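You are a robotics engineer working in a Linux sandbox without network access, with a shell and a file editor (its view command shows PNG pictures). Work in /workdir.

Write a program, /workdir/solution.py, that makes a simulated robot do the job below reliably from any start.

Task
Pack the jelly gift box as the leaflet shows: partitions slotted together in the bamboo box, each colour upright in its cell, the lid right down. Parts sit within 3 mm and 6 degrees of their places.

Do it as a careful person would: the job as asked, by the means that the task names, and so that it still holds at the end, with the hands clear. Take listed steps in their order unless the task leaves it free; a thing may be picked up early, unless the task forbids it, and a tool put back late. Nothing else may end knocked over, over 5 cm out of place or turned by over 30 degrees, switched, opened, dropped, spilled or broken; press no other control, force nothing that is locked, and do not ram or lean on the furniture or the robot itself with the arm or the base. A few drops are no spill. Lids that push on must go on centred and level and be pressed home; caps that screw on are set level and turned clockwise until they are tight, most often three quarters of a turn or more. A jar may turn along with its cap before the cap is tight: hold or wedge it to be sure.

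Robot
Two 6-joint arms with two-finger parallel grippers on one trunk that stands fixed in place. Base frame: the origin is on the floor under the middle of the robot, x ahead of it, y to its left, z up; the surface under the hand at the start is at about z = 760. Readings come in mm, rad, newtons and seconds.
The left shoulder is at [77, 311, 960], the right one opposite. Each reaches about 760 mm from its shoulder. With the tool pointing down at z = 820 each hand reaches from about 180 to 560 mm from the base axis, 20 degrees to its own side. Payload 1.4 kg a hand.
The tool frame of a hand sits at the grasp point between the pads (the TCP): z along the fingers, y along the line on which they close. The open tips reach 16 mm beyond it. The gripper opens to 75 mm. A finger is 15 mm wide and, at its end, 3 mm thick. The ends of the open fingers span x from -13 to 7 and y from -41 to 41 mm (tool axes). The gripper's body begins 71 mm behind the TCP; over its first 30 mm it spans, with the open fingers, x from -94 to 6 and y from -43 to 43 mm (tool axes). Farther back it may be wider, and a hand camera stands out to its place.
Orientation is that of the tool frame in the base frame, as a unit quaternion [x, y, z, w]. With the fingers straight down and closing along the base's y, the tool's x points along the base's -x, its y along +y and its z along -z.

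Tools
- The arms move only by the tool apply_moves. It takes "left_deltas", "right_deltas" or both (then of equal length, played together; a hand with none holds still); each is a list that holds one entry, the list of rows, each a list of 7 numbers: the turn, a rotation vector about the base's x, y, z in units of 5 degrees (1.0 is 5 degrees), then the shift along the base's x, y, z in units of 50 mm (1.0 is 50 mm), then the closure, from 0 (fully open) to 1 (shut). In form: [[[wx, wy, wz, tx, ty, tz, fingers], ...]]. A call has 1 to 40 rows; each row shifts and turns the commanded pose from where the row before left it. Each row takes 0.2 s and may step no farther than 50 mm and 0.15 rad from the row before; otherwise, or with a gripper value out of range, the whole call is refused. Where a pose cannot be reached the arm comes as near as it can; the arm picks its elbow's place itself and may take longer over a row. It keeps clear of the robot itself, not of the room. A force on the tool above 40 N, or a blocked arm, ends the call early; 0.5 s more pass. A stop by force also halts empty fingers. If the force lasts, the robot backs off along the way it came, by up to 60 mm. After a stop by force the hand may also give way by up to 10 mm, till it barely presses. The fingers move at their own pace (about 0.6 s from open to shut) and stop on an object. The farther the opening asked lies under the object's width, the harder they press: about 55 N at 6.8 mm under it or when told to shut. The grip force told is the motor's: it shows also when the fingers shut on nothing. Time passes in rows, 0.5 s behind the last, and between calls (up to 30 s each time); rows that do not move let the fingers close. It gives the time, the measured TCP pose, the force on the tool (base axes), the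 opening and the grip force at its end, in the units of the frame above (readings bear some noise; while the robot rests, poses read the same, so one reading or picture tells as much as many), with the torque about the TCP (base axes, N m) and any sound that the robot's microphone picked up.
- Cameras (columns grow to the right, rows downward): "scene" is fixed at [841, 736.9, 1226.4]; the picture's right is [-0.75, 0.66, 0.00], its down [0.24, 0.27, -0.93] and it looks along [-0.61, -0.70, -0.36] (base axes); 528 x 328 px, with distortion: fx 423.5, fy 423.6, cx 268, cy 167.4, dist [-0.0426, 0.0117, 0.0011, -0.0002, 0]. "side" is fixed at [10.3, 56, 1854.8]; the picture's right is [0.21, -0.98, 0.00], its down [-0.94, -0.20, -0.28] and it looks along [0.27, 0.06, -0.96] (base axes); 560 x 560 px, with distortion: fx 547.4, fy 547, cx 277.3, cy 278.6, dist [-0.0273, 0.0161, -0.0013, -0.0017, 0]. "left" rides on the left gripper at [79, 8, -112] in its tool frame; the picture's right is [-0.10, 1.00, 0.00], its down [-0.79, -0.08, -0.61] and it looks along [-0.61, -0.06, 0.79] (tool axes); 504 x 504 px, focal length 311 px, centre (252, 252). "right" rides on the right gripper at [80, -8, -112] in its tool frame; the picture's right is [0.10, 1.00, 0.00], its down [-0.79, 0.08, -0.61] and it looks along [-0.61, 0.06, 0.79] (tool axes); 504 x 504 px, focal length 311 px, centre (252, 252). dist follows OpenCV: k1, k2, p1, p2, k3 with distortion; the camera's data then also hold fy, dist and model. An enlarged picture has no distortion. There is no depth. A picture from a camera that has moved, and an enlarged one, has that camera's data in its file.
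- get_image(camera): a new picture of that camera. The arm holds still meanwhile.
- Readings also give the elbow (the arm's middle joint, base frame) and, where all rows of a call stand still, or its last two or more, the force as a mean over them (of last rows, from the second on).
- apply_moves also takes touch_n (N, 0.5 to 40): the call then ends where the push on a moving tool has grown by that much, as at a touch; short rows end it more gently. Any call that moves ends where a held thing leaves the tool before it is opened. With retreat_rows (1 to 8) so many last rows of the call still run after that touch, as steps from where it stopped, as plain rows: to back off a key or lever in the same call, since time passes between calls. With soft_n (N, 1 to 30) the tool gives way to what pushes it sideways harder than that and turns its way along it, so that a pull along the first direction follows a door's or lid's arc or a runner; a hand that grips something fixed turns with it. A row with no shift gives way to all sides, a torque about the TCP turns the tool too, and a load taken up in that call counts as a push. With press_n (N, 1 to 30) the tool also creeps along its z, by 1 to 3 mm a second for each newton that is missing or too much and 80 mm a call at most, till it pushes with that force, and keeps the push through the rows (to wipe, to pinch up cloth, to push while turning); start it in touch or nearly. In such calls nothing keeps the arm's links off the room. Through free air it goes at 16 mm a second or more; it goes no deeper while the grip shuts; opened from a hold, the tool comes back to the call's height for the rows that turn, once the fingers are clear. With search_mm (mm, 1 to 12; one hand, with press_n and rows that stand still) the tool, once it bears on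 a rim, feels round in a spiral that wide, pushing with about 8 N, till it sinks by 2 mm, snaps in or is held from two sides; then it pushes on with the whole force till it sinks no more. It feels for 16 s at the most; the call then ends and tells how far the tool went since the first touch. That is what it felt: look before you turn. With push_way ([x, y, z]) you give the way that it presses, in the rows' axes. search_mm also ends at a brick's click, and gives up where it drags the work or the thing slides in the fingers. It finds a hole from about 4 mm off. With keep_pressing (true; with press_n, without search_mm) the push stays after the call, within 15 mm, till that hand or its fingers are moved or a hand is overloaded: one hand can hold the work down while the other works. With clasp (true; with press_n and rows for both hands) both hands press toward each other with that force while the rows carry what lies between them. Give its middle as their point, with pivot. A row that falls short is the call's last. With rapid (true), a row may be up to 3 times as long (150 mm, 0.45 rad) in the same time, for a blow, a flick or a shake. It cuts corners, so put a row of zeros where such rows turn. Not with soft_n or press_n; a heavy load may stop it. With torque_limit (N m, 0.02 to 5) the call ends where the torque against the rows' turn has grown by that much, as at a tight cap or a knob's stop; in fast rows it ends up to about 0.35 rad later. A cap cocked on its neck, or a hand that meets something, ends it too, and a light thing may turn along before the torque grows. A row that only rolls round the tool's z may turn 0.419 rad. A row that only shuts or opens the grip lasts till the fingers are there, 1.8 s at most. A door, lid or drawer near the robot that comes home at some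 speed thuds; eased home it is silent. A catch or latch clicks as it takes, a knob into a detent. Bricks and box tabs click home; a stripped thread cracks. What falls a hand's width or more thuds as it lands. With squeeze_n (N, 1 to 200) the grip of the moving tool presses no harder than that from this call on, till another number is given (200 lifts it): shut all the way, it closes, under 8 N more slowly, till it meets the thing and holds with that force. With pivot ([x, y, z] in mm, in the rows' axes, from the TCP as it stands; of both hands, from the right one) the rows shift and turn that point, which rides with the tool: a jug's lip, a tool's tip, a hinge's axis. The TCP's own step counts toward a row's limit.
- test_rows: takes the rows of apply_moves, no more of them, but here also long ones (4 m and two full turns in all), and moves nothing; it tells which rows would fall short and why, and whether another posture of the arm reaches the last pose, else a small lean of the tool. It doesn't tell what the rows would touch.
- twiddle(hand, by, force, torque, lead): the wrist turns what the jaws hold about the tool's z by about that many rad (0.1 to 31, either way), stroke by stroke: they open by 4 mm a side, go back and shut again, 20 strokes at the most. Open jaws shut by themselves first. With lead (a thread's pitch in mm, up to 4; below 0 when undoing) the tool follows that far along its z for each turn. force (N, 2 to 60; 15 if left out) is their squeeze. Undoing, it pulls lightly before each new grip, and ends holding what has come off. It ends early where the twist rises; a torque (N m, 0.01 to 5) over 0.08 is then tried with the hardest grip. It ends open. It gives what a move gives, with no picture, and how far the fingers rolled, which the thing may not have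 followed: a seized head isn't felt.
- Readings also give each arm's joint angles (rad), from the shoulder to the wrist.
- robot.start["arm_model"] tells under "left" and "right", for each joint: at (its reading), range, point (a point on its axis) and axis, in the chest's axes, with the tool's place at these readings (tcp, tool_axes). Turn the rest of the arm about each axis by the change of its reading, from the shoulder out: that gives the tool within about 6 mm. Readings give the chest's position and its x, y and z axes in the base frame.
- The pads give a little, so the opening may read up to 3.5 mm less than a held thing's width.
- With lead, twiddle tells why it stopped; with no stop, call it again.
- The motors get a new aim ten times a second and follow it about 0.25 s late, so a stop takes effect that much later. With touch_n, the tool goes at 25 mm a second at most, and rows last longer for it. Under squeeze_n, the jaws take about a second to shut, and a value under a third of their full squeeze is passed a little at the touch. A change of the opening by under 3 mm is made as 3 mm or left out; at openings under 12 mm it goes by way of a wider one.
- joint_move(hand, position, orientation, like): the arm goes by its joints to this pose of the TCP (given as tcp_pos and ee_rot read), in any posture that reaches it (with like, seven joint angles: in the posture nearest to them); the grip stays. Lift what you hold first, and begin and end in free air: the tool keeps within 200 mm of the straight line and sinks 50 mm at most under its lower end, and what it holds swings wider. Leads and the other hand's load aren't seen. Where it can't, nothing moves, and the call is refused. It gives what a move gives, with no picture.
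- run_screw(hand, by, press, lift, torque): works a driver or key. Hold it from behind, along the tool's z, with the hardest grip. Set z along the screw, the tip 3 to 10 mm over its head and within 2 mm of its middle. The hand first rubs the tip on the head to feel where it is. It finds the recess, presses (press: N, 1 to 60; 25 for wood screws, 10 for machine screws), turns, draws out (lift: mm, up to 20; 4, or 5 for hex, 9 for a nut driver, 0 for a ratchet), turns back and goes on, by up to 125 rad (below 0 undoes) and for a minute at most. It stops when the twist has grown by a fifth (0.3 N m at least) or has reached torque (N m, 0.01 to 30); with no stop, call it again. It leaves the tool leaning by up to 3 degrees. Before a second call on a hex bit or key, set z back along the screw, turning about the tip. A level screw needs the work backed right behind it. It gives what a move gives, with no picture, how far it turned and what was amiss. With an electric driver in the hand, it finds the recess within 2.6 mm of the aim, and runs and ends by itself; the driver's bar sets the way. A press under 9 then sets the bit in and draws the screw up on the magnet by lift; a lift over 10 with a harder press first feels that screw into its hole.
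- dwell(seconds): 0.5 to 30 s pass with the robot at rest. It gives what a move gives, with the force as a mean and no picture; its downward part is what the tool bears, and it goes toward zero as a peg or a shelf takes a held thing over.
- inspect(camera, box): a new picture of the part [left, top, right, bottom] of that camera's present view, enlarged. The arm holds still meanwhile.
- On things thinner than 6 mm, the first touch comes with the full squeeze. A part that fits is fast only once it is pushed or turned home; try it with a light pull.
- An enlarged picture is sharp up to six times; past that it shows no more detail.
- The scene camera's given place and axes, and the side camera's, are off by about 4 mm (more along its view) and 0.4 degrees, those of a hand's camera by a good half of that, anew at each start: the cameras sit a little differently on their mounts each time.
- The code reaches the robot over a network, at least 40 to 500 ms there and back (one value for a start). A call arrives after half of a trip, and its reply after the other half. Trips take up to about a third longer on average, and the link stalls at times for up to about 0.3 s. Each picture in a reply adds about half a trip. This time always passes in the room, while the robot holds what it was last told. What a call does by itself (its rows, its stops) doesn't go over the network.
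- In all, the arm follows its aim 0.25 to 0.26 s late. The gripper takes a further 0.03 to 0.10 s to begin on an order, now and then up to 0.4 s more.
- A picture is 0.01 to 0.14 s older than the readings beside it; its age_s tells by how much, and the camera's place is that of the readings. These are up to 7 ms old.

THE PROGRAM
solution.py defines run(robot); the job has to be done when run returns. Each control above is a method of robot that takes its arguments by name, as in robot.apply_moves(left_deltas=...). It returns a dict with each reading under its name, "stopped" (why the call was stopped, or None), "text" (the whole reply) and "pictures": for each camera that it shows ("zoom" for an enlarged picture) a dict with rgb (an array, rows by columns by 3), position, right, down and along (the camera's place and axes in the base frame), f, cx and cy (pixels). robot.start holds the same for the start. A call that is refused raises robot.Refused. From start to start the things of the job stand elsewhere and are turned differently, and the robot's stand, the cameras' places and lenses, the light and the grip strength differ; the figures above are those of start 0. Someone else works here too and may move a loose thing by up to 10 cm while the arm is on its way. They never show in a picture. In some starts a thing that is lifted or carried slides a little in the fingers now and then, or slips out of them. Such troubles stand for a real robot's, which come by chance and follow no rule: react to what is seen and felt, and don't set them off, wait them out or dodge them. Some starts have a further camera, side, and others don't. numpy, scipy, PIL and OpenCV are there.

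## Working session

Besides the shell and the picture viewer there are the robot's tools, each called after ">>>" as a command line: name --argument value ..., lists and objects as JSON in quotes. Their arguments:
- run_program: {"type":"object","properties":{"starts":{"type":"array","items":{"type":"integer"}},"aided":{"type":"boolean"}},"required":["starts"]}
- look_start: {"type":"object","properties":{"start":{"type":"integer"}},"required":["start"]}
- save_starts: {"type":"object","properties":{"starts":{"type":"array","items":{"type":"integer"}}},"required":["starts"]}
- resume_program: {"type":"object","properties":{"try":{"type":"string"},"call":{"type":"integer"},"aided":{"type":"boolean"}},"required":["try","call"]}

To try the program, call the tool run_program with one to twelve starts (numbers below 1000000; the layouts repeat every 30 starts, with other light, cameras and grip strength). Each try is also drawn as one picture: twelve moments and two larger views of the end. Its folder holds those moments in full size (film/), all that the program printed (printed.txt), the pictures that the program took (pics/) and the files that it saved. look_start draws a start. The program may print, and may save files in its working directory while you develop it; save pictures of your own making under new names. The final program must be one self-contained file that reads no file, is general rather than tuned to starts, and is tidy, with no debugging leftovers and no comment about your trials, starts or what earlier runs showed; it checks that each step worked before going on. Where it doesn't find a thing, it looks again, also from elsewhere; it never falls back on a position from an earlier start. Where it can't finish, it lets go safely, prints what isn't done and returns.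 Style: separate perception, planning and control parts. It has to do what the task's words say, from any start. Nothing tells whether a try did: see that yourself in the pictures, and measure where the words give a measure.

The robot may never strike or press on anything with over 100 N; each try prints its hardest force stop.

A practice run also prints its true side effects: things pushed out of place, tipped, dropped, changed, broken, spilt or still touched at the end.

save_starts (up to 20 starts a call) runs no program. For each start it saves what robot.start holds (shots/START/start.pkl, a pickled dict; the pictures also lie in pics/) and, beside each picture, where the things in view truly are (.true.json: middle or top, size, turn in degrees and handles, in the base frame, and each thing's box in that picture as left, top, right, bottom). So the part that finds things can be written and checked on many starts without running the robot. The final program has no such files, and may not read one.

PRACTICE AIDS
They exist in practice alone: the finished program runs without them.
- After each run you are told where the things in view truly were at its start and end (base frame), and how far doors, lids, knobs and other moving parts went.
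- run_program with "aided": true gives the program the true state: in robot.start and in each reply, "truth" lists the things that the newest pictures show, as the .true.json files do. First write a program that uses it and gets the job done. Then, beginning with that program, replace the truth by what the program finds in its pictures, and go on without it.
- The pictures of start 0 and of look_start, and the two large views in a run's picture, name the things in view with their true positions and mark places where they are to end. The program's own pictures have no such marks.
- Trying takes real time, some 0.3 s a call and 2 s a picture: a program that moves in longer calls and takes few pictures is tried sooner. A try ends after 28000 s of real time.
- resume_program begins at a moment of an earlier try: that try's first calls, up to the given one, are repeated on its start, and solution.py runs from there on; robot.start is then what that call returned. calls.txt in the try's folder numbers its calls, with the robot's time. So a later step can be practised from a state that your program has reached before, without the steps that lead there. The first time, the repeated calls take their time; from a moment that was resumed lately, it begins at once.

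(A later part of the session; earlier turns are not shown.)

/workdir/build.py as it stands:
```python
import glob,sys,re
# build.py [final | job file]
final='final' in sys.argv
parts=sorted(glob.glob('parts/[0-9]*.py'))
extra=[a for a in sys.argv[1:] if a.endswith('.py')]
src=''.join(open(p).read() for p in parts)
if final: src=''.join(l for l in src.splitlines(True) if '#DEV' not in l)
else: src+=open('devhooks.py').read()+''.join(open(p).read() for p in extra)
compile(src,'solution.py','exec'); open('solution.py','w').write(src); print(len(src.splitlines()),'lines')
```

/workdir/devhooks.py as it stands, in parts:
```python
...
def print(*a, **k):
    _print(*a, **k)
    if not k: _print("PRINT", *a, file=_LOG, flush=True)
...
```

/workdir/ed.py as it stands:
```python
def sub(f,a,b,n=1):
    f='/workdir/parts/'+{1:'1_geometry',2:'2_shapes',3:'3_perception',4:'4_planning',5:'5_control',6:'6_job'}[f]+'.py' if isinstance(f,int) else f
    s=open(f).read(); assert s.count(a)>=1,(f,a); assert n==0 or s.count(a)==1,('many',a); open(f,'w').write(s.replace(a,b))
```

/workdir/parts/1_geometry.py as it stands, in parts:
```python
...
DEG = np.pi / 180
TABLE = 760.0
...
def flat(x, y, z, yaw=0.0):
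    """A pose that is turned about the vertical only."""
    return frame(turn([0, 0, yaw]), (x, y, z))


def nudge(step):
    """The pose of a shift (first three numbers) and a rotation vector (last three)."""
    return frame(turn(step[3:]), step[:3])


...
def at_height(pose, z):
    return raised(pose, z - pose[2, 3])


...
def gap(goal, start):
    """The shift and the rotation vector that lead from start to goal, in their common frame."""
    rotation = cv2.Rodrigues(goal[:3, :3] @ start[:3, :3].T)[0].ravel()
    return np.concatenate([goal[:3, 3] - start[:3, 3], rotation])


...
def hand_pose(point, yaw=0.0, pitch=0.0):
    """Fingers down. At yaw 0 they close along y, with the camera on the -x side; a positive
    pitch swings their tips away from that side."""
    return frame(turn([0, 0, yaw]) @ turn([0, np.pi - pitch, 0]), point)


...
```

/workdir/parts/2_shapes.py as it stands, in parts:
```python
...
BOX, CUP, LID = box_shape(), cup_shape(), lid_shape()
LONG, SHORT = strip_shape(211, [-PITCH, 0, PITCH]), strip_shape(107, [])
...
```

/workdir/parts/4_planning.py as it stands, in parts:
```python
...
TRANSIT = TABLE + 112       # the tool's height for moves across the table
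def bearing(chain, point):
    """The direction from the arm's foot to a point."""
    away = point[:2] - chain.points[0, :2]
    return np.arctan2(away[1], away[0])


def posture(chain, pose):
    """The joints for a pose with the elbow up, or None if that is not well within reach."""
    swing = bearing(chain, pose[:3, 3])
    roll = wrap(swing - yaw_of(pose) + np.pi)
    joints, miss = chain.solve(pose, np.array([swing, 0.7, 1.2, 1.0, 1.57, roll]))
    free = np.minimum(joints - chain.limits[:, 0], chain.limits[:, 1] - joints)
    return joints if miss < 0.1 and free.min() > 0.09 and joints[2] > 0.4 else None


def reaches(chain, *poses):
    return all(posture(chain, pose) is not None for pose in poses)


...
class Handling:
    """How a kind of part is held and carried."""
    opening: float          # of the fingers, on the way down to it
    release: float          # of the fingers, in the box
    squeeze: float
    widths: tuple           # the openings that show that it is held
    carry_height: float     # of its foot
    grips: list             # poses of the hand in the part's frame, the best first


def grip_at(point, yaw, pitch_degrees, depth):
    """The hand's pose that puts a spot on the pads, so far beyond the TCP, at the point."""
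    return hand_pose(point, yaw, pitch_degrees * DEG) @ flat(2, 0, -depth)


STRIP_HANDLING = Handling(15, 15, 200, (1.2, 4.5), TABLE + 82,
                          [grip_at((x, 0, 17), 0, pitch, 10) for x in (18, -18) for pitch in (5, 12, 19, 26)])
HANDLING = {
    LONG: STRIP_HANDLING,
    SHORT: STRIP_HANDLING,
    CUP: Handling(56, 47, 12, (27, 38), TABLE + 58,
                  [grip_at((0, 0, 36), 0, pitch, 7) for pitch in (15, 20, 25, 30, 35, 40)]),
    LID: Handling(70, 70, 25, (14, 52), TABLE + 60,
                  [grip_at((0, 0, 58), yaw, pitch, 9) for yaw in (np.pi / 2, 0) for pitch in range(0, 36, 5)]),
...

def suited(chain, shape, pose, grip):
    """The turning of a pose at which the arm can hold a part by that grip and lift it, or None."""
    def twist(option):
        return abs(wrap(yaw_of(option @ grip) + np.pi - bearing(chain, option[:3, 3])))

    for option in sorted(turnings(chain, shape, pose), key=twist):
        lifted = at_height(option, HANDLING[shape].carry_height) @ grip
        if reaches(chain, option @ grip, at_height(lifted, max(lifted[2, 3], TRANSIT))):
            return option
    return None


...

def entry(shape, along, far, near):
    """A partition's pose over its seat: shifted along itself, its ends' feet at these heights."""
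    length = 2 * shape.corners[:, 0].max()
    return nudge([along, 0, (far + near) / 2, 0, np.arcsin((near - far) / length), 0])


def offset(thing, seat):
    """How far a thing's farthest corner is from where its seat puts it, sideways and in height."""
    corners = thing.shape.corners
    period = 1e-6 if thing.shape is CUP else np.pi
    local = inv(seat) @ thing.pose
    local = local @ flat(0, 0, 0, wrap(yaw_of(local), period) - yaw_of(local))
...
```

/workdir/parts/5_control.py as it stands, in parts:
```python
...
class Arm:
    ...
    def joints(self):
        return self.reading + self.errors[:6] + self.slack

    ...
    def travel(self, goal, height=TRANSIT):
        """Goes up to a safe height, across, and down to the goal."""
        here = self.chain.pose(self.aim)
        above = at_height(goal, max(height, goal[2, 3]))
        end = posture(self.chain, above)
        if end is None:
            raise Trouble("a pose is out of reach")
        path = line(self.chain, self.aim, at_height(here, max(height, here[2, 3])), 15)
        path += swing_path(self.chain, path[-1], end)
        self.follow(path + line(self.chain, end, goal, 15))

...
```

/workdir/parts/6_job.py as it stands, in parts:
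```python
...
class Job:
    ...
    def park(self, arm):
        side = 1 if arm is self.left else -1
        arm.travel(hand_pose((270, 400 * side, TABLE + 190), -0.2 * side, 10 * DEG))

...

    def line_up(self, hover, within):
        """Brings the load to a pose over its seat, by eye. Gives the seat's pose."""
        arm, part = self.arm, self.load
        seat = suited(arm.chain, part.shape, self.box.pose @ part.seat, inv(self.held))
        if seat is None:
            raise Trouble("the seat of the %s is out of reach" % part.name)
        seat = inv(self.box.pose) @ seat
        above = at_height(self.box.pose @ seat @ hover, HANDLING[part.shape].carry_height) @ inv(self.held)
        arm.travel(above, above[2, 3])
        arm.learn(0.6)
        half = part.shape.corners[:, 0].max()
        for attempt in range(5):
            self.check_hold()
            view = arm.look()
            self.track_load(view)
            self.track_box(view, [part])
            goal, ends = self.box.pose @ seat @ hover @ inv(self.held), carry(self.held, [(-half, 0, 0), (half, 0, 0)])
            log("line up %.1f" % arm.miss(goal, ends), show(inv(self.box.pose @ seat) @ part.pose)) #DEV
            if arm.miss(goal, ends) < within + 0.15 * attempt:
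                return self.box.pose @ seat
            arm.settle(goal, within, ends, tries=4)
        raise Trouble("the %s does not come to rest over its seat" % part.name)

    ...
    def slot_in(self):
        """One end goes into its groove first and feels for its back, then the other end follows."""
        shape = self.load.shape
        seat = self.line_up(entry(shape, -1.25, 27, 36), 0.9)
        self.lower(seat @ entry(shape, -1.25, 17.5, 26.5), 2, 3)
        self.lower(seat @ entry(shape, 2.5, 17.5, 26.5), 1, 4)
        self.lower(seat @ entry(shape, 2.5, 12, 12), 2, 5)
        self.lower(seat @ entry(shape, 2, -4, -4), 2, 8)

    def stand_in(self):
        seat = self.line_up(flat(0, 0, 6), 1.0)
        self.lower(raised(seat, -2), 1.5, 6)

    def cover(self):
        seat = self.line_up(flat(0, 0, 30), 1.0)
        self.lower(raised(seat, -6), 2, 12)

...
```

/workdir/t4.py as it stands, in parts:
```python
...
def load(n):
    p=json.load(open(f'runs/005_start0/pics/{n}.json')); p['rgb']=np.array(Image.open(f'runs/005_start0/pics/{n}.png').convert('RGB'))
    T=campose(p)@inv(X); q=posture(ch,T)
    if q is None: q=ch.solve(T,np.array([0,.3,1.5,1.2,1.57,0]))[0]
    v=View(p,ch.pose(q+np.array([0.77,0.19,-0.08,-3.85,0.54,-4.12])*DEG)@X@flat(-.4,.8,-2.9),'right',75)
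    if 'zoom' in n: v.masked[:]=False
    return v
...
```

>>> run_program --starts '[9,0]' --aided true

```text
start 9: the program ran to its end; ended at 157 s after 70 calls; force stops 0; side effects: jb short2 is still touched; picture: runs/016_start9/film.png
truly, at the start (base frame, mm): bamboo box middle [451.0, -48.0, 773.0], turned -90.0 degrees; jelly cup middle [329.0, 269.0, 783.0], turned -93.0 degrees; jelly cup middle [320.0, 175.0, 783.0], turned 102.0 degrees; jelly cup middle [326.0, 118.0, 783.0], turned 166.0 degrees; jelly cup middle [395.0, 266.0, 783.0], turned 27.0 degrees; jelly cup middle [389.0, 132.0, 783.0], turned 107.0 degrees; jelly cup middle [462.0, 262.0, 783.0], turned 147.0 degrees; jelly cup middle [459.0, 195.0, 783.0], turned -173.0 degrees; jelly cup middle [455.0, 128.0, 783.0], turned -133.0 degrees; long partition middle [378.0, -320.0, 777.0], turned -90.0 degrees; short partition middle [276.0, -320.0, 777.0], turned -90.0 degrees; short partition middle [310.0, -320.0, 777.0], turned -90.0 degrees; short partition middle [344.0, -320.0, 777.0], turned -90.0 degrees; clear lid middle [483.0, -320.0, 799.0], turned -90.0 degrees; blue jelly cup middle [392.0, 199.0, 783.0], turned 67.0 degrees; jelly tray middle [392.0, 199.0, 766.0], turned -93.0 degrees
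truly, at the end (base frame, mm): bamboo box middle [451.0, -47.0, 773.0], turned -90.0 degrees; jelly cup middle [329.0, 269.0, 783.0], turned -93.0 degrees; jelly cup middle [320.0, 175.0, 783.0], turned 102.0 degrees; jelly cup middle [326.0, 118.0, 783.0], turned 166.0 degrees; jelly cup middle [395.0, 266.0, 783.0], turned 27.0 degrees; jelly cup middle [389.0, 132.0, 783.0], turned 107.0 degrees; jelly cup middle [462.0, 262.0, 783.0], turned 147.0 degrees; jelly cup middle [459.0, 195.0, 783.0], turned -173.0 degrees; jelly cup middle [455.0, 128.0, 783.0], turned -133.0 degrees; long partition middle [451.0, -46.0, 776.0], turned 90.0 degrees; short partition middle [276.0, -320.0, 777.0], turned -90.0 degrees; short partition middle [310.0, -320.0, 777.0], turned -90.0 degrees; short partition middle [343.0, -320.0, 961.0], turned -90.0 degrees; clear lid middle [483.0, -320.0, 799.0], turned -90.0 degrees; partition board middle [405.0, -320.0, 767.0], turned -90.0 degrees; blue jelly cup middle [392.0, 199.0, 783.0], turned 67.0 degrees
Trying again: a pose is out of reach
Trying again: a pose is out of reach
Trying again: a pose is out of reach
Trying again: a pose is out of reach
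Trying again: a pose is out of reach
Trying again: a pose is out of reach
Stopped: the short partition could not be packed

start 0: the program ran to its end; ended at 175 s after 79 calls; force stops 0; side effects: jb short2 is still touched; picture: runs/016_start0/film.png
truly, at the start (base frame, mm): bamboo box middle [400.0, 0.0, 773.0], turned -90.0 degrees; jelly cup middle [242.0, 333.0, 783.0], turned -86.0 degrees; jelly cup middle [246.0, 266.0, 783.0], turned -46.0 degrees; jelly cup middle [251.0, 199.0, 783.0], turned -6.0 degrees; jelly cup middle [304.0, 354.0, 783.0], turned 145.0 degrees; jelly cup middle [318.0, 204.0, 783.0], turned 114.0 degrees; jelly cup middle [375.0, 342.0, 783.0], turned 154.0 degrees; jelly cup middle [380.0, 275.0, 783.0], turned -166.0 degrees; jelly cup middle [391.0, 194.0, 783.0], turned 62.0 degrees; long partition middle [327.0, -261.0, 777.0], turned -87.0 degrees; short partition middle [225.0, -266.0, 777.0], turned -87.0 degrees; short partition middle [259.0, -264.0, 777.0], turned -87.0 degrees; short partition middle [293.0, -263.0, 777.0], turned -87.0 degrees; clear lid middle [432.0, -255.0, 799.0], turned -87.0 degrees; partition board middle [354.0, -259.0, 767.0], turned -87.0 degrees; blue jelly cup middle [313.0, 270.0, 783.0], turned 74.0 degrees
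truly, at the end (base frame, mm): bamboo box middle [400.0, 2.0, 773.0], turned -90.0 degrees; jelly cup middle [242.0, 333.0, 783.0], turned -86.0 degrees; jelly cup middle [246.0, 266.0, 783.0], turned -46.0 degrees; jelly cup middle [251.0, 199.0, 783.0], turned -6.0 degrees; jelly cup middle [304.0, 354.0, 783.0], turned 145.0 degrees; jelly cup middle [318.0, 204.0, 783.0], turned 114.0 degrees; jelly cup middle [375.0, 342.0, 783.0], turned 154.0 degrees; jelly cup middle [380.0, 275.0, 783.0], turned -166.0 degrees; jelly cup middle [391.0, 194.0, 783.0], turned 62.0 degrees; long partition middle [400.0, 2.0, 776.0], turned -90.0 degrees; short partition middle [225.0, -266.0, 777.0], turned -87.0 degrees; short partition middle [259.0, -264.0, 777.0], turned -87.0 degrees; short partition middle [294.0, -262.0, 962.0], turned -87.0 degrees; clear lid middle [432.0, -255.0, 799.0], turned -87.0 degrees; blue jelly cup middle [313.0, 270.0, 783.0], turned 74.0 degrees; partition board middle [354.0, -259.0, 767.0], turned -87.0 degrees
Trying again: a pose is out of reach
Trying again: a pose is out of reach
Trying again: a pose is out of reach
Trying again: a pose is out of reach
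Trying again: a pose is out of reach
Trying again: a pose is out of reach
Stopped: the short partition could not be packed
```

```bash
cd /workdir && python - <<'E'
from ed import sub
sub(4,'''def posture(chain, pose):
    """The joints for a pose with the elbow up, or None if that is not well within reach."""''','''def posture(chain, pose, room=1.0):
    """The joints for a pose with the elbow up, or None if they leave too little room to their limits."""''')
sub(4,'free.min() > 0.09 and joints[2] > 0.4 else','free.min() > 0.1 * room and joints[2] > 0.45 * room else')
sub(4,'''def reaches(chain, *poses):
    return all(posture(chain, pose) is not None for pose in poses)''','''def reaches(chain, *poses, room=1.0):
    return all(posture(chain, pose, room) is not None for pose in poses)''')
sub(5,'end = posture(self.chain, above)','end = posture(self.chain, above, room=0.3)')
sub(4,'''    grips: list             # poses''','''    hover: np.ndarray       # its pose over its seat, from which it goes in
    grips: list             # poses''')
sub(4,'''def entry(shape, along, far, near):
    """A partition's pose over its seat: shifted along itself, its ends' feet at these heights."""
    length = 2 * shape.corners[:, 0].max()
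    return nudge([along, 0, (far + near) / 2, 0, np.arcsin((near - far) / length), 0])


''','')
sub(4,'''STRIP_HANDLING = Handling(15, 15, 200, (1.2, 4.5), TABLE + 82,
                          [grip_at((x, 0, 17), 0, pitch, 10) for x in (18, -18) for pitch in (5, 12, 19, 26)])
HANDLING = {
    LONG: STRIP_HANDLING,
    SHORT: STRIP_HANDLING,
    CUP: Handling(56, 47, 12, (27, 38), TABLE + 58,''','''def entry(shape, along, far, near):
    """A partition's pose over its seat: shifted along itself, its ends' feet at these heights."""
    length = 2 * shape.corners[:, 0].max()
    return nudge([along, 0, (far + near) / 2, 0, np.arcsin((near - far) / length), 0])


STRIP_GRIPS = [grip_at((x, 0, 17), 0, pitch, 10) for x in (18, -18) for pitch in (5, 12, 19, 26)]
HANDLING = {
    LONG: Handling(15, 15, 200, (1.2, 4.5), TABLE + 82, entry(LONG, -1.25, 27, 36), STRIP_GRIPS),
    SHORT: Handling(15, 15, 200, (1.2, 4.5), TABLE + 82, entry(SHORT, -1.25, 27, 36), STRIP_GRIPS),
    CUP: Handling(56, 47, 12, (27, 38), TABLE + 58, flat(0, 0, 6),''')
sub(4,'''(14, 52), TABLE + 60,''','''(14, 52), TABLE + 60, flat(0, 0, 30),''')
sub(4,'def suited(chain, shape, pose, grip):','def suited(chain, shape, pose, grip, room=1.0):')
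sub(4,'''        lifted = at_height(option, HANDLING[shape].carry_height) @ grip
        if reaches(chain, option @ grip, at_height(lifted, max(lifted[2, 3], TRANSIT))):''','''        lifted = at_height(option @ HANDLING[shape].hover, HANDLING[shape].carry_height) @ grip
        if reaches(chain, option @ grip, at_height(lifted, max(lifted[2, 3], TRANSIT)), room=room):''')
sub(6,'''    def line_up(self, hover, within):''','''    def line_up(self, within):''')
sub(6,'''        arm, part = self.arm, self.load
        seat = suited(arm.chain, part.shape, self.box.pose @ part.seat, inv(self.held))''','''        arm, part, hover = self.arm, self.load, HANDLING[self.load.shape].hover
        seat = suited(arm.chain, part.shape, self.box.pose @ part.seat, inv(self.held), room=0.5)''')
sub(6,'self.line_up(entry(shape, -1.25, 27, 36), 0.9)','self.line_up(0.9)')
sub(6,'self.line_up(flat(0, 0, 6), 1.0)','self.line_up(1.0)')
sub(6,'self.line_up(flat(0, 0, 30), 1.0)','self.line_up(1.0)')
E
python build.py
```

```text
1203 lines
```

>>> run_program --starts '[9,0]' --aided true

```text
start 9: the program ran to its end; ended at 671 s after 358 calls; force stops 0; side effects: none; picture: runs/017_start9/film.png
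truly, at the start (base frame, mm): bamboo box middle [451.0, -48.0, 773.0], turned -90.0 degrees; jelly cup middle [329.0, 269.0, 783.0], turned -93.0 degrees; jelly cup middle [320.0, 175.0, 783.0], turned 102.0 degrees; jelly cup middle [326.0, 118.0, 783.0], turned 166.0 degrees; jelly cup middle [395.0, 266.0, 783.0], turned 27.0 degrees; jelly cup middle [389.0, 132.0, 783.0], turned 107.0 degrees; jelly cup middle [462.0, 262.0, 783.0], turned 147.0 degrees; jelly cup middle [459.0, 195.0, 783.0], turned -173.0 degrees; jelly cup middle [455.0, 128.0, 783.0], turned -133.0 degrees; long partition middle [378.0, -320.0, 777.0], turned -90.0 degrees; short partition middle [276.0, -320.0, 777.0], turned -90.0 degrees; short partition middle [310.0, -320.0, 777.0], turned -90.0 degrees; short partition middle [344.0, -320.0, 777.0], turned -90.0 degrees; clear lid middle [483.0, -320.0, 799.0], turned -90.0 degrees; blue jelly cup middle [392.0, 199.0, 783.0], turned 67.0 degrees; jelly tray middle [392.0, 199.0, 766.0], turned -93.0 degrees
truly, at the end (base frame, mm): bamboo box middle [452.0, -47.0, 773.0], turned -91.0 degrees; jelly cup middle [478.0, -21.0, 784.0], turned -125.0 degrees; jelly cup middle [477.0, 32.0, 784.0], turned 94.0 degrees; jelly cup middle [476.0, -125.0, 784.0], turned 156.0 degrees; jelly cup middle [476.0, -70.0, 784.0], turned -9.0 degrees; jelly cup middle [424.0, -71.0, 784.0], turned 89.0 degrees; jelly cup middle [425.0, 33.0, 784.0], turned 116.0 degrees; jelly cup middle [425.0, -18.0, 784.0], turned 160.0 degrees; jelly cup middle [424.0, -123.0, 784.0], turned -159.0 degrees; long partition middle [453.0, -47.0, 776.0], turned 89.0 degrees; short partition middle [452.0, -98.0, 776.0], turned -1.0 degrees; short partition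 middle [453.0, -47.0, 776.0], turned -1.0 degrees; short partition middle [453.0, 6.0, 776.0], turned -1.0 degrees; clear lid middle [451.0, -45.0, 798.0], turned -90.0 degrees; partition board middle [406.0, -320.0, 767.0], turned -90.0 degrees; blue jelly cup middle [392.0, 199.0, 783.0], turned 67.0 degrees

start 0: the program ran to its end; ended at 602 s after 331 calls; force stops 0; side effects: none; picture: runs/017_start0/film.png
truly, at the start (base frame, mm): bamboo box middle [400.0, 0.0, 773.0], turned -90.0 degrees; jelly cup middle [242.0, 333.0, 783.0], turned -86.0 degrees; jelly cup middle [246.0, 266.0, 783.0], turned -46.0 degrees; jelly cup middle [251.0, 199.0, 783.0], turned -6.0 degrees; jelly cup middle [304.0, 354.0, 783.0], turned 145.0 degrees; jelly cup middle [318.0, 204.0, 783.0], turned 114.0 degrees; jelly cup middle [375.0, 342.0, 783.0], turned 154.0 degrees; jelly cup middle [380.0, 275.0, 783.0], turned -166.0 degrees; jelly cup middle [391.0, 194.0, 783.0], turned 62.0 degrees; long partition middle [327.0, -261.0, 777.0], turned -87.0 degrees; short partition middle [225.0, -266.0, 777.0], turned -87.0 degrees; short partition middle [259.0, -264.0, 777.0], turned -87.0 degrees; short partition middle [293.0, -263.0, 777.0], turned -87.0 degrees; clear lid middle [432.0, -255.0, 799.0], turned -87.0 degrees; partition board middle [354.0, -259.0, 767.0], turned -87.0 degrees; blue jelly cup middle [313.0, 270.0, 783.0], turned 74.0 degrees
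truly, at the end (base frame, mm): bamboo box middle [401.0, 1.0, 773.0], turned -90.0 degrees; jelly cup middle [242.0, 333.0, 783.0], turned -86.0 degrees; jelly cup middle [246.0, 266.0, 783.0], turned -46.0 degrees; jelly cup middle [426.0, -77.0, 784.0], turned -24.0 degrees; jelly cup middle [304.0, 354.0, 783.0], turned 145.0 degrees; jelly cup middle [373.0, -24.0, 784.0], turned 89.0 degrees; jelly cup middle [375.0, 342.0, 783.0], turned 154.0 degrees; jelly cup middle [425.0, -25.0, 784.0], turned 153.0 degrees; jelly cup middle [374.0, -76.0, 784.0], turned 30.0 degrees; long partition middle [401.0, 1.0, 776.0], turned -90.0 degrees; short partition middle [401.0, -51.0, 776.0], turned 180.0 degrees; short partition middle [402.0, 1.0, 776.0], turned -180.0 degrees; short partition middle [402.0, 53.0, 776.0], turned -180.0 degrees; clear lid middle [431.0, -255.0, 799.0], turned -87.0 degrees; blue jelly cup middle [313.0, 270.0, 783.0], turned 74.0 degrees; jelly tray middle [313.0, 270.0, 766.0], turned -86.0 degrees
Trying again: the orange cup is not where it was
Trying again: the orange cup is not where it was
Trying again: the orange cup is not in the hand
Trying again: the orange cup is not in the hand
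Trying again: the orange cup is not in the hand
Trying again: the orange cup is not in the hand
Trying again: the orange cup is not in the hand
Trying again: the orange cup is not in the hand
Stopped: the orange cup could not be packed
```

```bash
cd /workdir; grep -E "=====|seated|PRINT|calibrated|gripped" runs/017_start9/log.txt | paste -sd' ' | sed 's/===== /\n/g' | cut -c1-170; echo; sed -n '/===== lid/,$p' runs/017_start9/log.txt | cut -c1-130; echo; awk '/===== orange cup 0/{c++} c>=2' runs/017_start0/log.txt | grep -v "CUP.*0\.9[0-9] [56]\|CUP.*1\.00 [56]" | head -60 | cut -c1-130
```

```text
calibrated 6 6 [447.4 -45.2 760.    0.    0.  -90.3] 0.76 
long partition 0 gripped 2.0 [ 0.3 -0.   0.1] seated 0.4 1.5 [-0.2 -0.   0.9  0.2 -0.3 -0. ] 
short partition 0 gripped 2.0 [ 0.5 -0.2  0.1] seated 0.1 1.1 [-0.1  0.1  1.  -0.1 -0.1 -0. ] 
short partition 0 gripped 2.2 [ 0.8 -0.4  0.3] seated 0.1 1.1 [-0.   0.   0.9 -0.   0.2 -0. ] 
short partition 0 gripped 2.2 [ 1.6 -0.8  0.7] seated 0.1 1.0 [ 0.   0.   0.8  0.1  0.3 -0. ] 
red cup 0 gripped 33.6 [ 1.6 -1.2  2.4] seated 0.8 0.1 [ 0.1 -0.7  0.   0.1 -0.1 -0. ] 
purple cup 0 gripped 33.3 [0.1 0.8 1.8] seated 1.9 0.1 [-1.  -1.5 -0.1  0.1 -0.1 -0. ] 
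green cup 0 gripped 33.0 [0.8 0.7 1.8] seated 3.1 0.2 [-2.3 -1.9 -0.1  0.1 -0.2 -0. ] 
orange cup 0 gripped 33.6 [ 0.8  0.6 -0.3] seated 1.7 0.0 [-1.  -1.3 -0.   0.  -0.1 -0. ] 
orange cup 0 gripped 33.6 [1.  1.  0.6] seated 0.4 0.0 [ 0.4  0.2 -0.  -0.   0.  -0. ] 
green cup 0 gripped 33.0 [0.4 0.2 2.9] seated 2.9 0.1 [-2.2 -1.7 -0.1  0.  -0.1 -0. ] 
purple cup 0 gripped 33.6 [1.1 0.5 1.7] seated 1.8 0.1 [-0.8 -1.6 -0.1  0.   0.   0. ] 
red cup 0 gripped 33.0 [0.8 0.9 1.3] seated 1.7 0.1 [-1.1 -1.2 -0.   0.1 -0.  -0. ] 
lid 0 gripped 46.8 [ 0.5 -0.4  2.7] seated 2.0 1.4 [-0.9 -0.2 -1.  -0.1 -0.9  0.2]

===== lid 0
    #104 LID [ 481.2 -319.3  764.7   -0.5    0.3  -89.8] 0.97 76 err [-2.6  1.  -0.8] yaw -90.0 tilt 0
    #105 LID [ 480.7 -319.5  764.8   -0.4    0.2  -89.7] 0.91 84 err [-3.2  0.8 -0.7] yaw -90.0 tilt 0
stroke 3.7 [  3.6  -0.5   2.    1.8 -15.5   4.6]
stroke 1.5 [-1.4 -0.3 -1.7 -2.6  0.3 -3.4]
stroke 1.0 [-0.4 -0.9  0.  -2.9  6.4  0.7]
at grip [-0.5 -0.3 -1. ]
gripped 46.8 [ 0.5 -0.4  2.7]
    #106 LID [ 479.5 -318.5  794.4   -0.7    0.5  -89.7] 1.00 76 err [-3.2  1.9 -0.1] yaw -90.0 tilt 1
held [ 0.6 -2.4 64.1  4.8 -0.  90. ]
    #107 LID [449.  -44.6 818.4  -0.6  -0.1 -90.5] 0.72 55 err [-3.1  2.8 -1.1] yaw -91.0 tilt 1
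held [ 0.6 -2.4 64.3  4.5 -0.1 90. ]
    #107 BOX [449.  -44.3 759.8  -0.1  -0.  -90.4] 1.00 163 err [-3.   2.8  0.3] yaw -91.0 tilt 0
line up 7.2 [ 0.4 -0.  53.6  0.1 -0.5 -0.1]
stroke 1.7 [-0.   1.3  2.3  3.7 -4.5  3.5]
stroke 1.7 [ 0.8  1.1  0.2  3.7 -2.5  1.5]
stroke 1.3 [ 0.9  0.6  2.  -4.1 -0.9 -4.7]
stroke 0.8 [-0.5  0.1 -1.6  1.5 -0.5  5.5]
    #108 LID [449.8 -44.1 796.1   0.    0.1 -90.6] 0.70 54 err [-3.2  3.9 -1.4] yaw -91.0 tilt 0
held [ 0.5 -2.6 64.7  4.6 -0.3 90. ]
    #108 BOX [448.5 -43.6 759.4  -0.    0.  -90.3] 0.98 162 err [-3.5  3.4 -0.1] yaw -91.0 tilt 0
line up 1.6 [ 0.5  1.2 31.7 -0.1  0.  -0.3]
stroke 1.1 [ 0.2  0.6  1.7  0.3 -5.8 -1.3]
stroke 1.1 [-0.2  0.9  0.6  2.1  0.3 -1.2]
stroke 1.1 [-0.6 -0.3 -1.5 -4.1  4.2  0.6]
stroke 0.7 [ 0.4  0.  -0.3 -3.8 -3.8  0.6]
    #109 LID [447.9 -43.3 794.7   0.3   0.3 -90.3] 0.72 56 err [-2.9  3.5 -1.8] yaw -91.0 tilt 0
held [ 0.5 -3.  64.7  4.8 -0.4 90. ]
    #109 BOX [448.4 -43.6 759.5  -0.   -0.  -90.3] 0.97 163 err [-3.6  3.4 -0. ] yaw -91.0 tilt 0
line up 0.6 [-0.3 -0.5 30.2 -0.3  0.3 -0. ]
lowered [ 0.5 -1.5 -4.8  0.2  3.6 -3.4] [4.7 2.3 4.4]
    #111 BOX [449.2 -43.8 760.2  -0.1  -0.1 -90.2] 0.95 124 err [-2.8  3.2  0.7] yaw -91.0 tilt 0
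    #111 LID [449.  -42.9 764.2  -1.    0.  -90. ] 1.00 60 err [-2.   2.7 -0.3] yaw -90.0 tilt 0
seated 2.0 1.4 [-0.9 -0.2 -1.  -0.1 -0.9  0.2]

===== orange cup 0
    #75 CUP [381.6 347.  761.8  -0.    0.   -0. ] 1.00 48 err [ 6.7  5.  -2.2] yaw 154.0 tilt 0
stroke 27.8 [ -4.3  11.8 -82.7  -0.6 -42.5  60.9]
stroke 27.8 [ -4.3  11.7 -82.7  -0.6 -42.5  60.9]
stroke 27.8 [ -4.3  11.7 -82.7  -0.6 -42.5  60.9]
at grip [ -4.2  11.7 -88.6]
gripped 0.0 [ -4.4  11.4 -88.4]
PRINT Trying again: the orange cup is not in the hand
===== orange cup 1
    #80 CUP [380.7 346.9 763.6  -0.    0.   -0. ] 1.00 31 err [ 5.7  4.9 -0.4] yaw 154.0 tilt 0
    #82 CUP [318.2 274.2 762.9  -0.    0.1  -0. ] 0.88 53 err [ 5.2  4.2 -1.1] yaw 74.0 tilt 0
stroke 41.6 [  11.4  -13.9 -125.    -0.1   45.4   -3.2]
stroke 41.6 [  11.5  -13.9 -125.    -0.1   45.4   -3.2]
stroke 41.6 [  11.5  -13.9 -124.9   -0.1   45.4   -3.2]
at grip [  11.5  -13.9 -130.9]
gripped 0.0 [  11.4  -13.4 -130.8]
PRINT Trying again: the orange cup is not in the hand
===== orange cup 2
    #84 CUP [251.5 269.6 763.8   0.   -0.   -0. ] 1.00 27 err [ 5.5  3.6 -0.2] yaw -46.0 tilt 0
    #85 CUP [380.  346.9 763.1  -0.    0.   -0. ] 1.00 37 err [ 5.   4.9 -0.9] yaw 154.0 tilt 0
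    #88 CUP [247.5 334.  761.9   0.    0.1  10.7] 0.70 16 err [ 5.5  1.  -2.1] yaw -86.0 tilt 0
stroke 57.8 [  -4.5  -49.9  -95.7   23.6  113.9 -174.1]
stroke 56.0 [  -2.8  -48.4  -93.1   24.   109.5 -172. ]
stroke 55.8 [  -2.8  -48.3  -93.    24.3  107.6 -172.1]
at grip [ -2.8 -48.3 -99. ]
gripped 0.0 [ -2.9 -48.2 -98.6]
PRINT Trying again: the orange cup is not in the hand
===== orange cup 3
    #91 CUP [306.5 359.2 763.9   0.   -0.   -0. ] 1.00 23 err [ 2.5  5.2 -0.1] yaw 145.0 tilt 0
    #92 CUP [317.  274.2 764.7  -0.1  -0.    0. ] 0.88 53 err [4.  4.2 0.7] yaw 74.0 tilt 0
    #93 CUP [246.3 334.7 761.6   0.    0.1  10.8] 1.00 32 err [ 4.4  1.7 -2.4] yaw -86.0 tilt 0
stroke 49.0 [  -6.   -40.5  -90.3   32.1   84.6 -164.2]
stroke 48.7 [  -6.1  -40.   -90.3   35.7   85.1 -161.7]
stroke 48.3 [  -6.6  -39.5  -90.1   33.4   86.7 -159.9]
at grip [ -6.6 -39.4 -96.1]
gripped 0.0 [ -6.5 -39.8 -95.1]
PRINT Trying again: the orange cup is not in the hand
===== orange cup 4
    #96 CUP [306.9 358.7 763.9  -0.    0.   -0. ] 1.00 23 err [ 2.9  4.7 -0.1] yaw 145.0 tilt 0
    #97 CUP [317.7 274.1 763.7  -0.    0.   -0. ] 0.75 45 err [ 4.7  4.1 -0.3] yaw 74.0 tilt 0
stroke 46.9 [  -3.3  -34.7 -104.6   31.1  100.5 -129.5]
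stroke 47.0 [  -3.8  -34.8 -104.5   30.8  102.4 -129.4]
stroke 47.0 [  -3.8  -34.8 -104.5   30.8  102.4 -129.4]
at grip [  -3.7  -34.8 -110.4]
gripped 0.0 [  -3.3  -35.2 -108.7]
PRINT Trying again: the orange cup is not in the hand
===== orange cup 5
    #101 CUP [306.5 358.5 763.8   0.   -0.   -0. ] 1.00 25 err [ 2.5  4.5 -0.2] yaw 145.0 tilt 0
    #102 CUP [317.5 274.6 763.2  -0.    0.   -0. ] 0.72 43 err [ 4.5  4.6 -0.8] yaw 74.0 tilt 0
    #103 CUP [246.1 334.7 761.5   0.    0.1  10.9] 1.00 11 err [ 4.1  1.7 -2.5] yaw -86.0 tilt 0
stroke 44.1 [ -13.6  -34.3  -80.3   38.3   89.7 -159.4]
stroke 43.8 [ -13.5  -34.   -80.2   39.9   90.  -157.2]
stroke 43.8 [ -13.5  -34.   -80.2   40.2   88.  -157.3]
at grip [-13.4 -34.  -86.1]
gripped 0.0 [-12.2 -34.  -84.2]
PRINT Trying again: the orange cup is not in the hand
PRINT Stopped: the orange cup could not be packed
```

View /workdir/runs/017_start9/film.png

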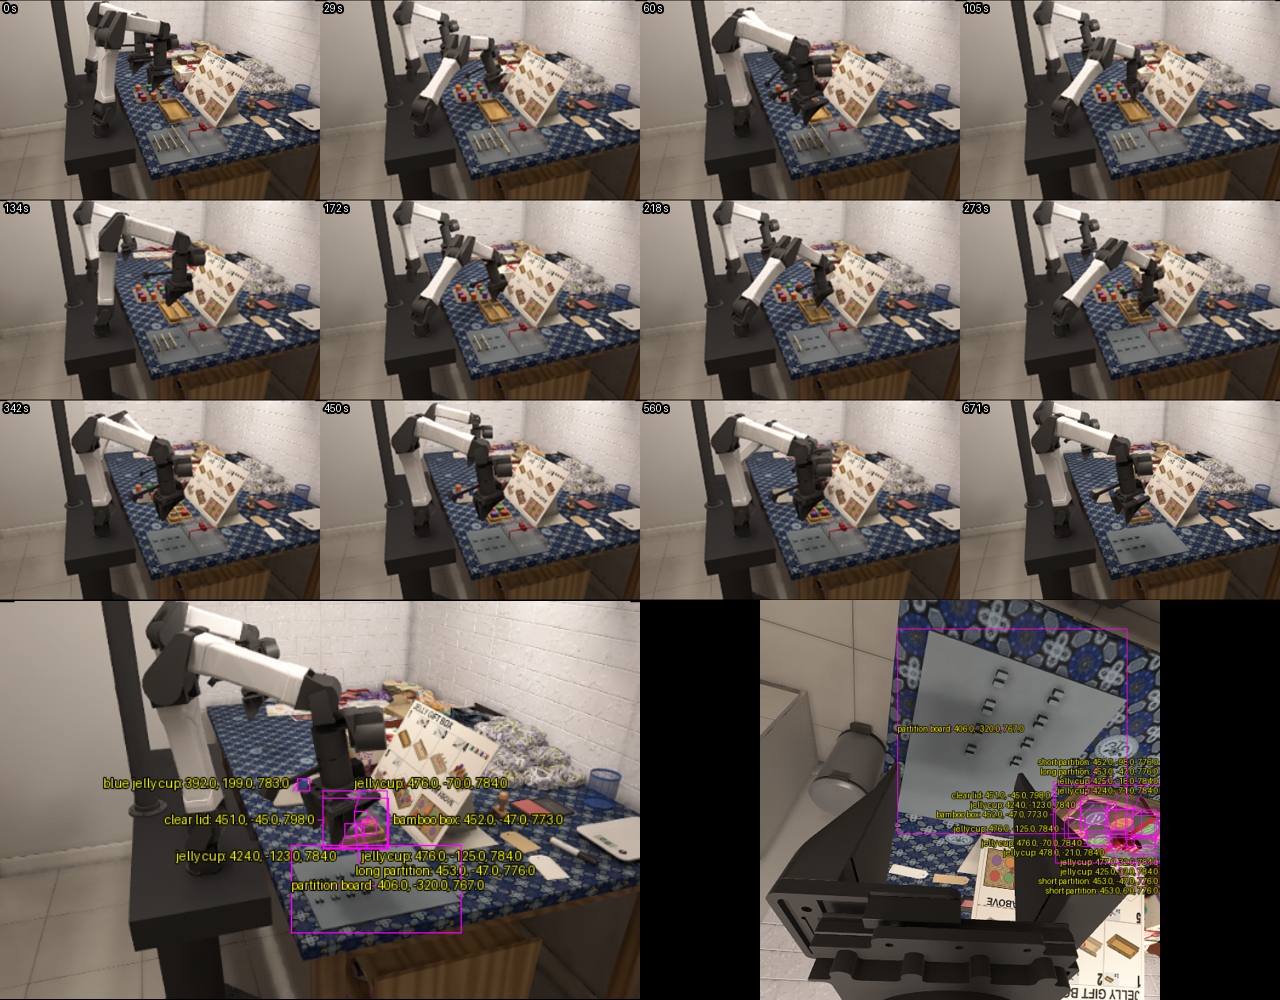

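```bash
cd /workdir && awk '/===== orange cup 0/{c++} c>=2' runs/017_start0/log.txt | head -12 | cut -c1-130; sed -n '236,246p' runs/017_start0/calls.txt | cut -c1-260; cat > g3.py <<'E'
def run(robot):
    j=Job(robot); L,R=j.left,j.right
    j.park(L); j.park(R)
    def test(arm,goal):
        step=gap(goal,arm.command)
        r=robot.test_rows(**{arm.side+'_deltas':[[np.r_[step[3:]/(5*DEG),step[:3]/50,0].tolist()]]})
        return r
    r=test(L,hand_pose((242,333,807),0,15*DEG)); print({k:v for k,v in r.items() if k!='pictures'})
    r=test(L,hand_pose((342,333,807),0,15*DEG)); print({k:v for k,v in r.items() if k!='pictures'})
    out=[]
    for arm,y in ((L,311),(R,-311)):
      for x in (170,200,230,260,290):
        for dy in (0,-100) if arm is L else (0,):
          for yaw,pitch in ((0,0),(0,15),(0,30),(45,0),(45,15),(90,0),(90,15)):
            p=np.array([x,y+dy,807.]); g=hand_pose(p,bearing(arm.chain,p)+yaw*DEG,pitch*DEG)
            out.append((arm.side,x,dy,yaw,pitch,posture(arm.chain,g) is not None,test(arm,g)['text']))
    pickle.dump(out,open('out.pkl','wb'))
E
python build.py g3.py
```

```text
===== orange cup 0
    #74 CUP [319.  274.3 761.6   0.    0.    0. ] 1.00 60 err [ 6.   4.3 -2.4] yaw 74.0 tilt 0
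    #74 CUP [309.  357.9 761.9  -0.    0.   -0. ] 1.00 60 err [ 5.1  3.9 -2.1] yaw 145.0 tilt 0
    #74 CUP [380.2 346.7 761.2  -0.    0.1  -0. ] 1.00 60 err [ 5.2  4.7 -2.8] yaw 154.0 tilt 0
    #75 CUP [381.6 347.  761.8  -0.    0.   -0. ] 1.00 48 err [ 6.7  5.  -2.2] yaw 154.0 tilt 0
    #76 CUP [308.1 357.7 761.4  -0.    0.   -0. ] 1.00 60 err [ 4.1  3.7 -2.6] yaw 145.0 tilt 0
    #76 CUP [379.1 346.6 760.9  -0.    0.1  -0. ] 1.00 60 err [ 4.2  4.6 -3.1] yaw 154.0 tilt 0
    #76 CUP [318.  274.1 761.4   0.    0.1   0. ] 1.00 60 err [ 5.   4.1 -2.6] yaw 74.0 tilt 0
    #77 CUP [246.7 335.  761.7  -0.    0.1  -0. ] 1.00 60 err [ 4.7  2.  -2.3] yaw -86.0 tilt 0
    #77 CUP [252.1 268.1 761.6   0.    0.1   0. ] 1.00 60 err [ 6.1  2.  -2.4] yaw -46.0 tilt 0
    #77 CUP [318.8 273.5 761.1   0.    0.1   0. ] 1.00 60 err [ 5.8  3.5 -2.9] yaw 74.0 tilt 0
    #77 CUP [308.9 357.  761.6  -0.    0.1  -0. ] 1.00 60 err [ 4.9  3.1 -2.4] yaw 145.0 tilt 0
236 465.2 s apply_moves
237 465.4 s get_image
238 467.1 s apply_moves
239 468.9 s apply_moves
240 469.1 s get_image
241 470.1 s apply_moves
242 471.0 s apply_moves
243 471.9 s apply_moves
244 472.7 s apply_moves
245 477.0 s apply_moves
246 479.1 s apply_moves
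1220 lines
```

>>> run_program --starts '[0]' --aided true

```text
start 0: the program ran to its end; ended at 23 s after 109 calls; force stops 0; side effects: none; picture: runs/018_start0/film.png
truly, at the start (base frame, mm): bamboo box middle [400.0, 0.0, 773.0], turned -90.0 degrees; jelly cup middle [242.0, 333.0, 783.0], turned -86.0 degrees; jelly cup middle [246.0, 266.0, 783.0], turned -46.0 degrees; jelly cup middle [251.0, 199.0, 783.0], turned -6.0 degrees; jelly cup middle [304.0, 354.0, 783.0], turned 145.0 degrees; jelly cup middle [318.0, 204.0, 783.0], turned 114.0 degrees; jelly cup middle [375.0, 342.0, 783.0], turned 154.0 degrees; jelly cup middle [380.0, 275.0, 783.0], turned -166.0 degrees; jelly cup middle [391.0, 194.0, 783.0], turned 62.0 degrees; long partition middle [327.0, -261.0, 777.0], turned -87.0 degrees; short partition middle [225.0, -266.0, 777.0], turned -87.0 degrees; short partition middle [259.0, -264.0, 777.0], turned -87.0 degrees; short partition middle [293.0, -263.0, 777.0], turned -87.0 degrees; clear lid middle [432.0, -255.0, 799.0], turned -87.0 degrees; partition board middle [354.0, -259.0, 767.0], turned -87.0 degrees; blue jelly cup middle [313.0, 270.0, 783.0], turned 74.0 degrees
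truly, at the end (base frame, mm): bamboo box middle [400.0, 0.0, 773.0], turned -90.0 degrees; jelly cup middle [242.0, 333.0, 783.0], turned -86.0 degrees; jelly cup middle [246.0, 266.0, 783.0], turned -46.0 degrees; jelly cup middle [251.0, 199.0, 783.0], turned -6.0 degrees; jelly cup middle [304.0, 354.0, 783.0], turned 145.0 degrees; jelly cup middle [318.0, 204.0, 783.0], turned 114.0 degrees; jelly cup middle [375.0, 342.0, 783.0], turned 154.0 degrees; jelly cup middle [380.0, 275.0, 783.0], turned -166.0 degrees; jelly cup middle [391.0, 194.0, 783.0], turned 62.0 degrees; long partition middle [327.0, -261.0, 777.0], turned -87.0 degrees; short partition middle [225.0, -266.0, 777.0], turned -87.0 degrees; short partition middle [259.0, -264.0, 777.0], turned -87.0 degrees; short partition middle [293.0, -263.0, 777.0], turned -87.0 degrees; clear lid middle [432.0, -255.0, 799.0], turned -87.0 degrees; blue jelly cup middle [313.0, 270.0, 783.0], turned 74.0 degrees; jelly tray middle [313.0, 270.0, 766.0], turned -86.0 degrees
0]}, {'name': 'jelly tray', 'centre': [313.0, 270.0, 766.0], 'size': [210.0, 210.0, 12.0], 'yaw': -86.0, 'tilt': 0, 'foot_top_z': [760.0, 772.0]}]}
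{'stopped': None, 'text': 'every row is in reach', 'every row is in reach': '', 'truth': [{'name': 'bamboo box', 'centre': [400.0, 0.0, 773.0], 'size': [230.0, 126.0, 27.0], 'yaw': -90.0, 'tilt': 0, 'foot_top_z': [760.0, 787.0]}, {'name': 'jelly cup', 'centre': [242.0, 333.0, 783.0], 'size': [35.0, 35.0, 38.0], 'yaw': -86.0, 'tilt': 0, 'foot_top_z': [764.0, 802.0]}, {'name': 'jelly cup', 'centre': [246.0, 266.0, 783.0], 'size': [35.0, 35.0, 38.0], 'yaw': -46.0, 'tilt': 0, 'foot_top_z': [764.0, 802.0]}, {'name': 'jelly cup', 'centre': [251.0, 199.0, 783.0], 'size': [35.0, 35.0, 38.0], 'yaw': -6.0, 'tilt': 0, 'foot_top_z': [764.0, 802.0]}, {'name': 'jelly cup', 'centre': [304.0, 354.0, 783.0], 'size': [35.0, 35.0, 38.0], 'yaw': 145.0, 'tilt': 0, 'foot_top_z': [764.0, 802.0]}, {'name': 'jelly cup', 'centre': [318.0, 204.0, 783.0], 'size': [35.0, 35.0, 38.0], 'yaw': 114.0, 'tilt': 0, 'foot_top_z': [764.0, 802.0]}, {'name': 'jelly cup', 'centre': [375.0, 342.0, 783.0], 'size': [35.0, 35.0, 38.0], 'yaw': 154.0, 'tilt': 0, 'foot_top_z': [764.0, 802.0]}, {'name': 'jelly cup', 'centre': [380.0, 275.0, 783.0], 'size': [35.0, 35.0, 38.0], 'yaw': -166.0, 'tilt': 0, 'foot_top_z': [764.0, 802.0]}, {'name': 'jelly cup', 'centre': [391.0, 194.0, 783.0], 'size': [35.0, 35.0, 38.0], 'yaw': 62.0, 'tilt': 0, 'foot_top_z': [764.0, 802.0]}, {'name': 'long partition', 'centre': [327.0, -261.0, 777.0], 'size': [211.0, 3.0, 22.0], 'yaw': -87.0, 'tilt': 0, 'foot_top_z': [766.0, 788.0]}, {'name': 'short partition', 'centre': [225.0, -266.0, 777.0], 'size': [107.0, 3.0, 22.0], 'yaw': -87.0, 'tilt': 0, 'foot_top_z': [766.0, 788.0]}, {'name': 'short partition', 'centre': [259.0, -264.0, 777.0], 'size': [107.0, 3.0, 22.0], 'yaw': -87.0, 'tilt': 0, 'foot_top_z': [766.0, 788.0]}, {'name': 'short partition',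 'centre': [293.0, -263.0, 777.0], 'size': [107.0, 3.0, 22.0], 'yaw': -87.0, 'tilt': 0, 'foot_top_z': [766.0, 788.0]}, {'name': 'clear lid', 'centre': [432.0, -255.0, 799.0], 'size': [228.0, 124.0, 67.0], 'yaw': -87.0, 'tilt': 0, 'foot_top_z': [766.0, 833.0]}, {'name': 'blue jelly cup', 'centre': [313.0, 270.0, 783.0], 'size': [35.0, 35.0, 38.0], 'yaw': 74.0, 'tilt': 0, 'foot_top_z': [764.0, 802.0]}, {'name': 'jelly tray', 'centre': [313.0, 270.0, 766.0], 'size': [210.0, 210.0, 12.0], 'yaw': -86.0, 'tilt': 0, 'foot_top_z': [760.0, 772.0]}]}
```

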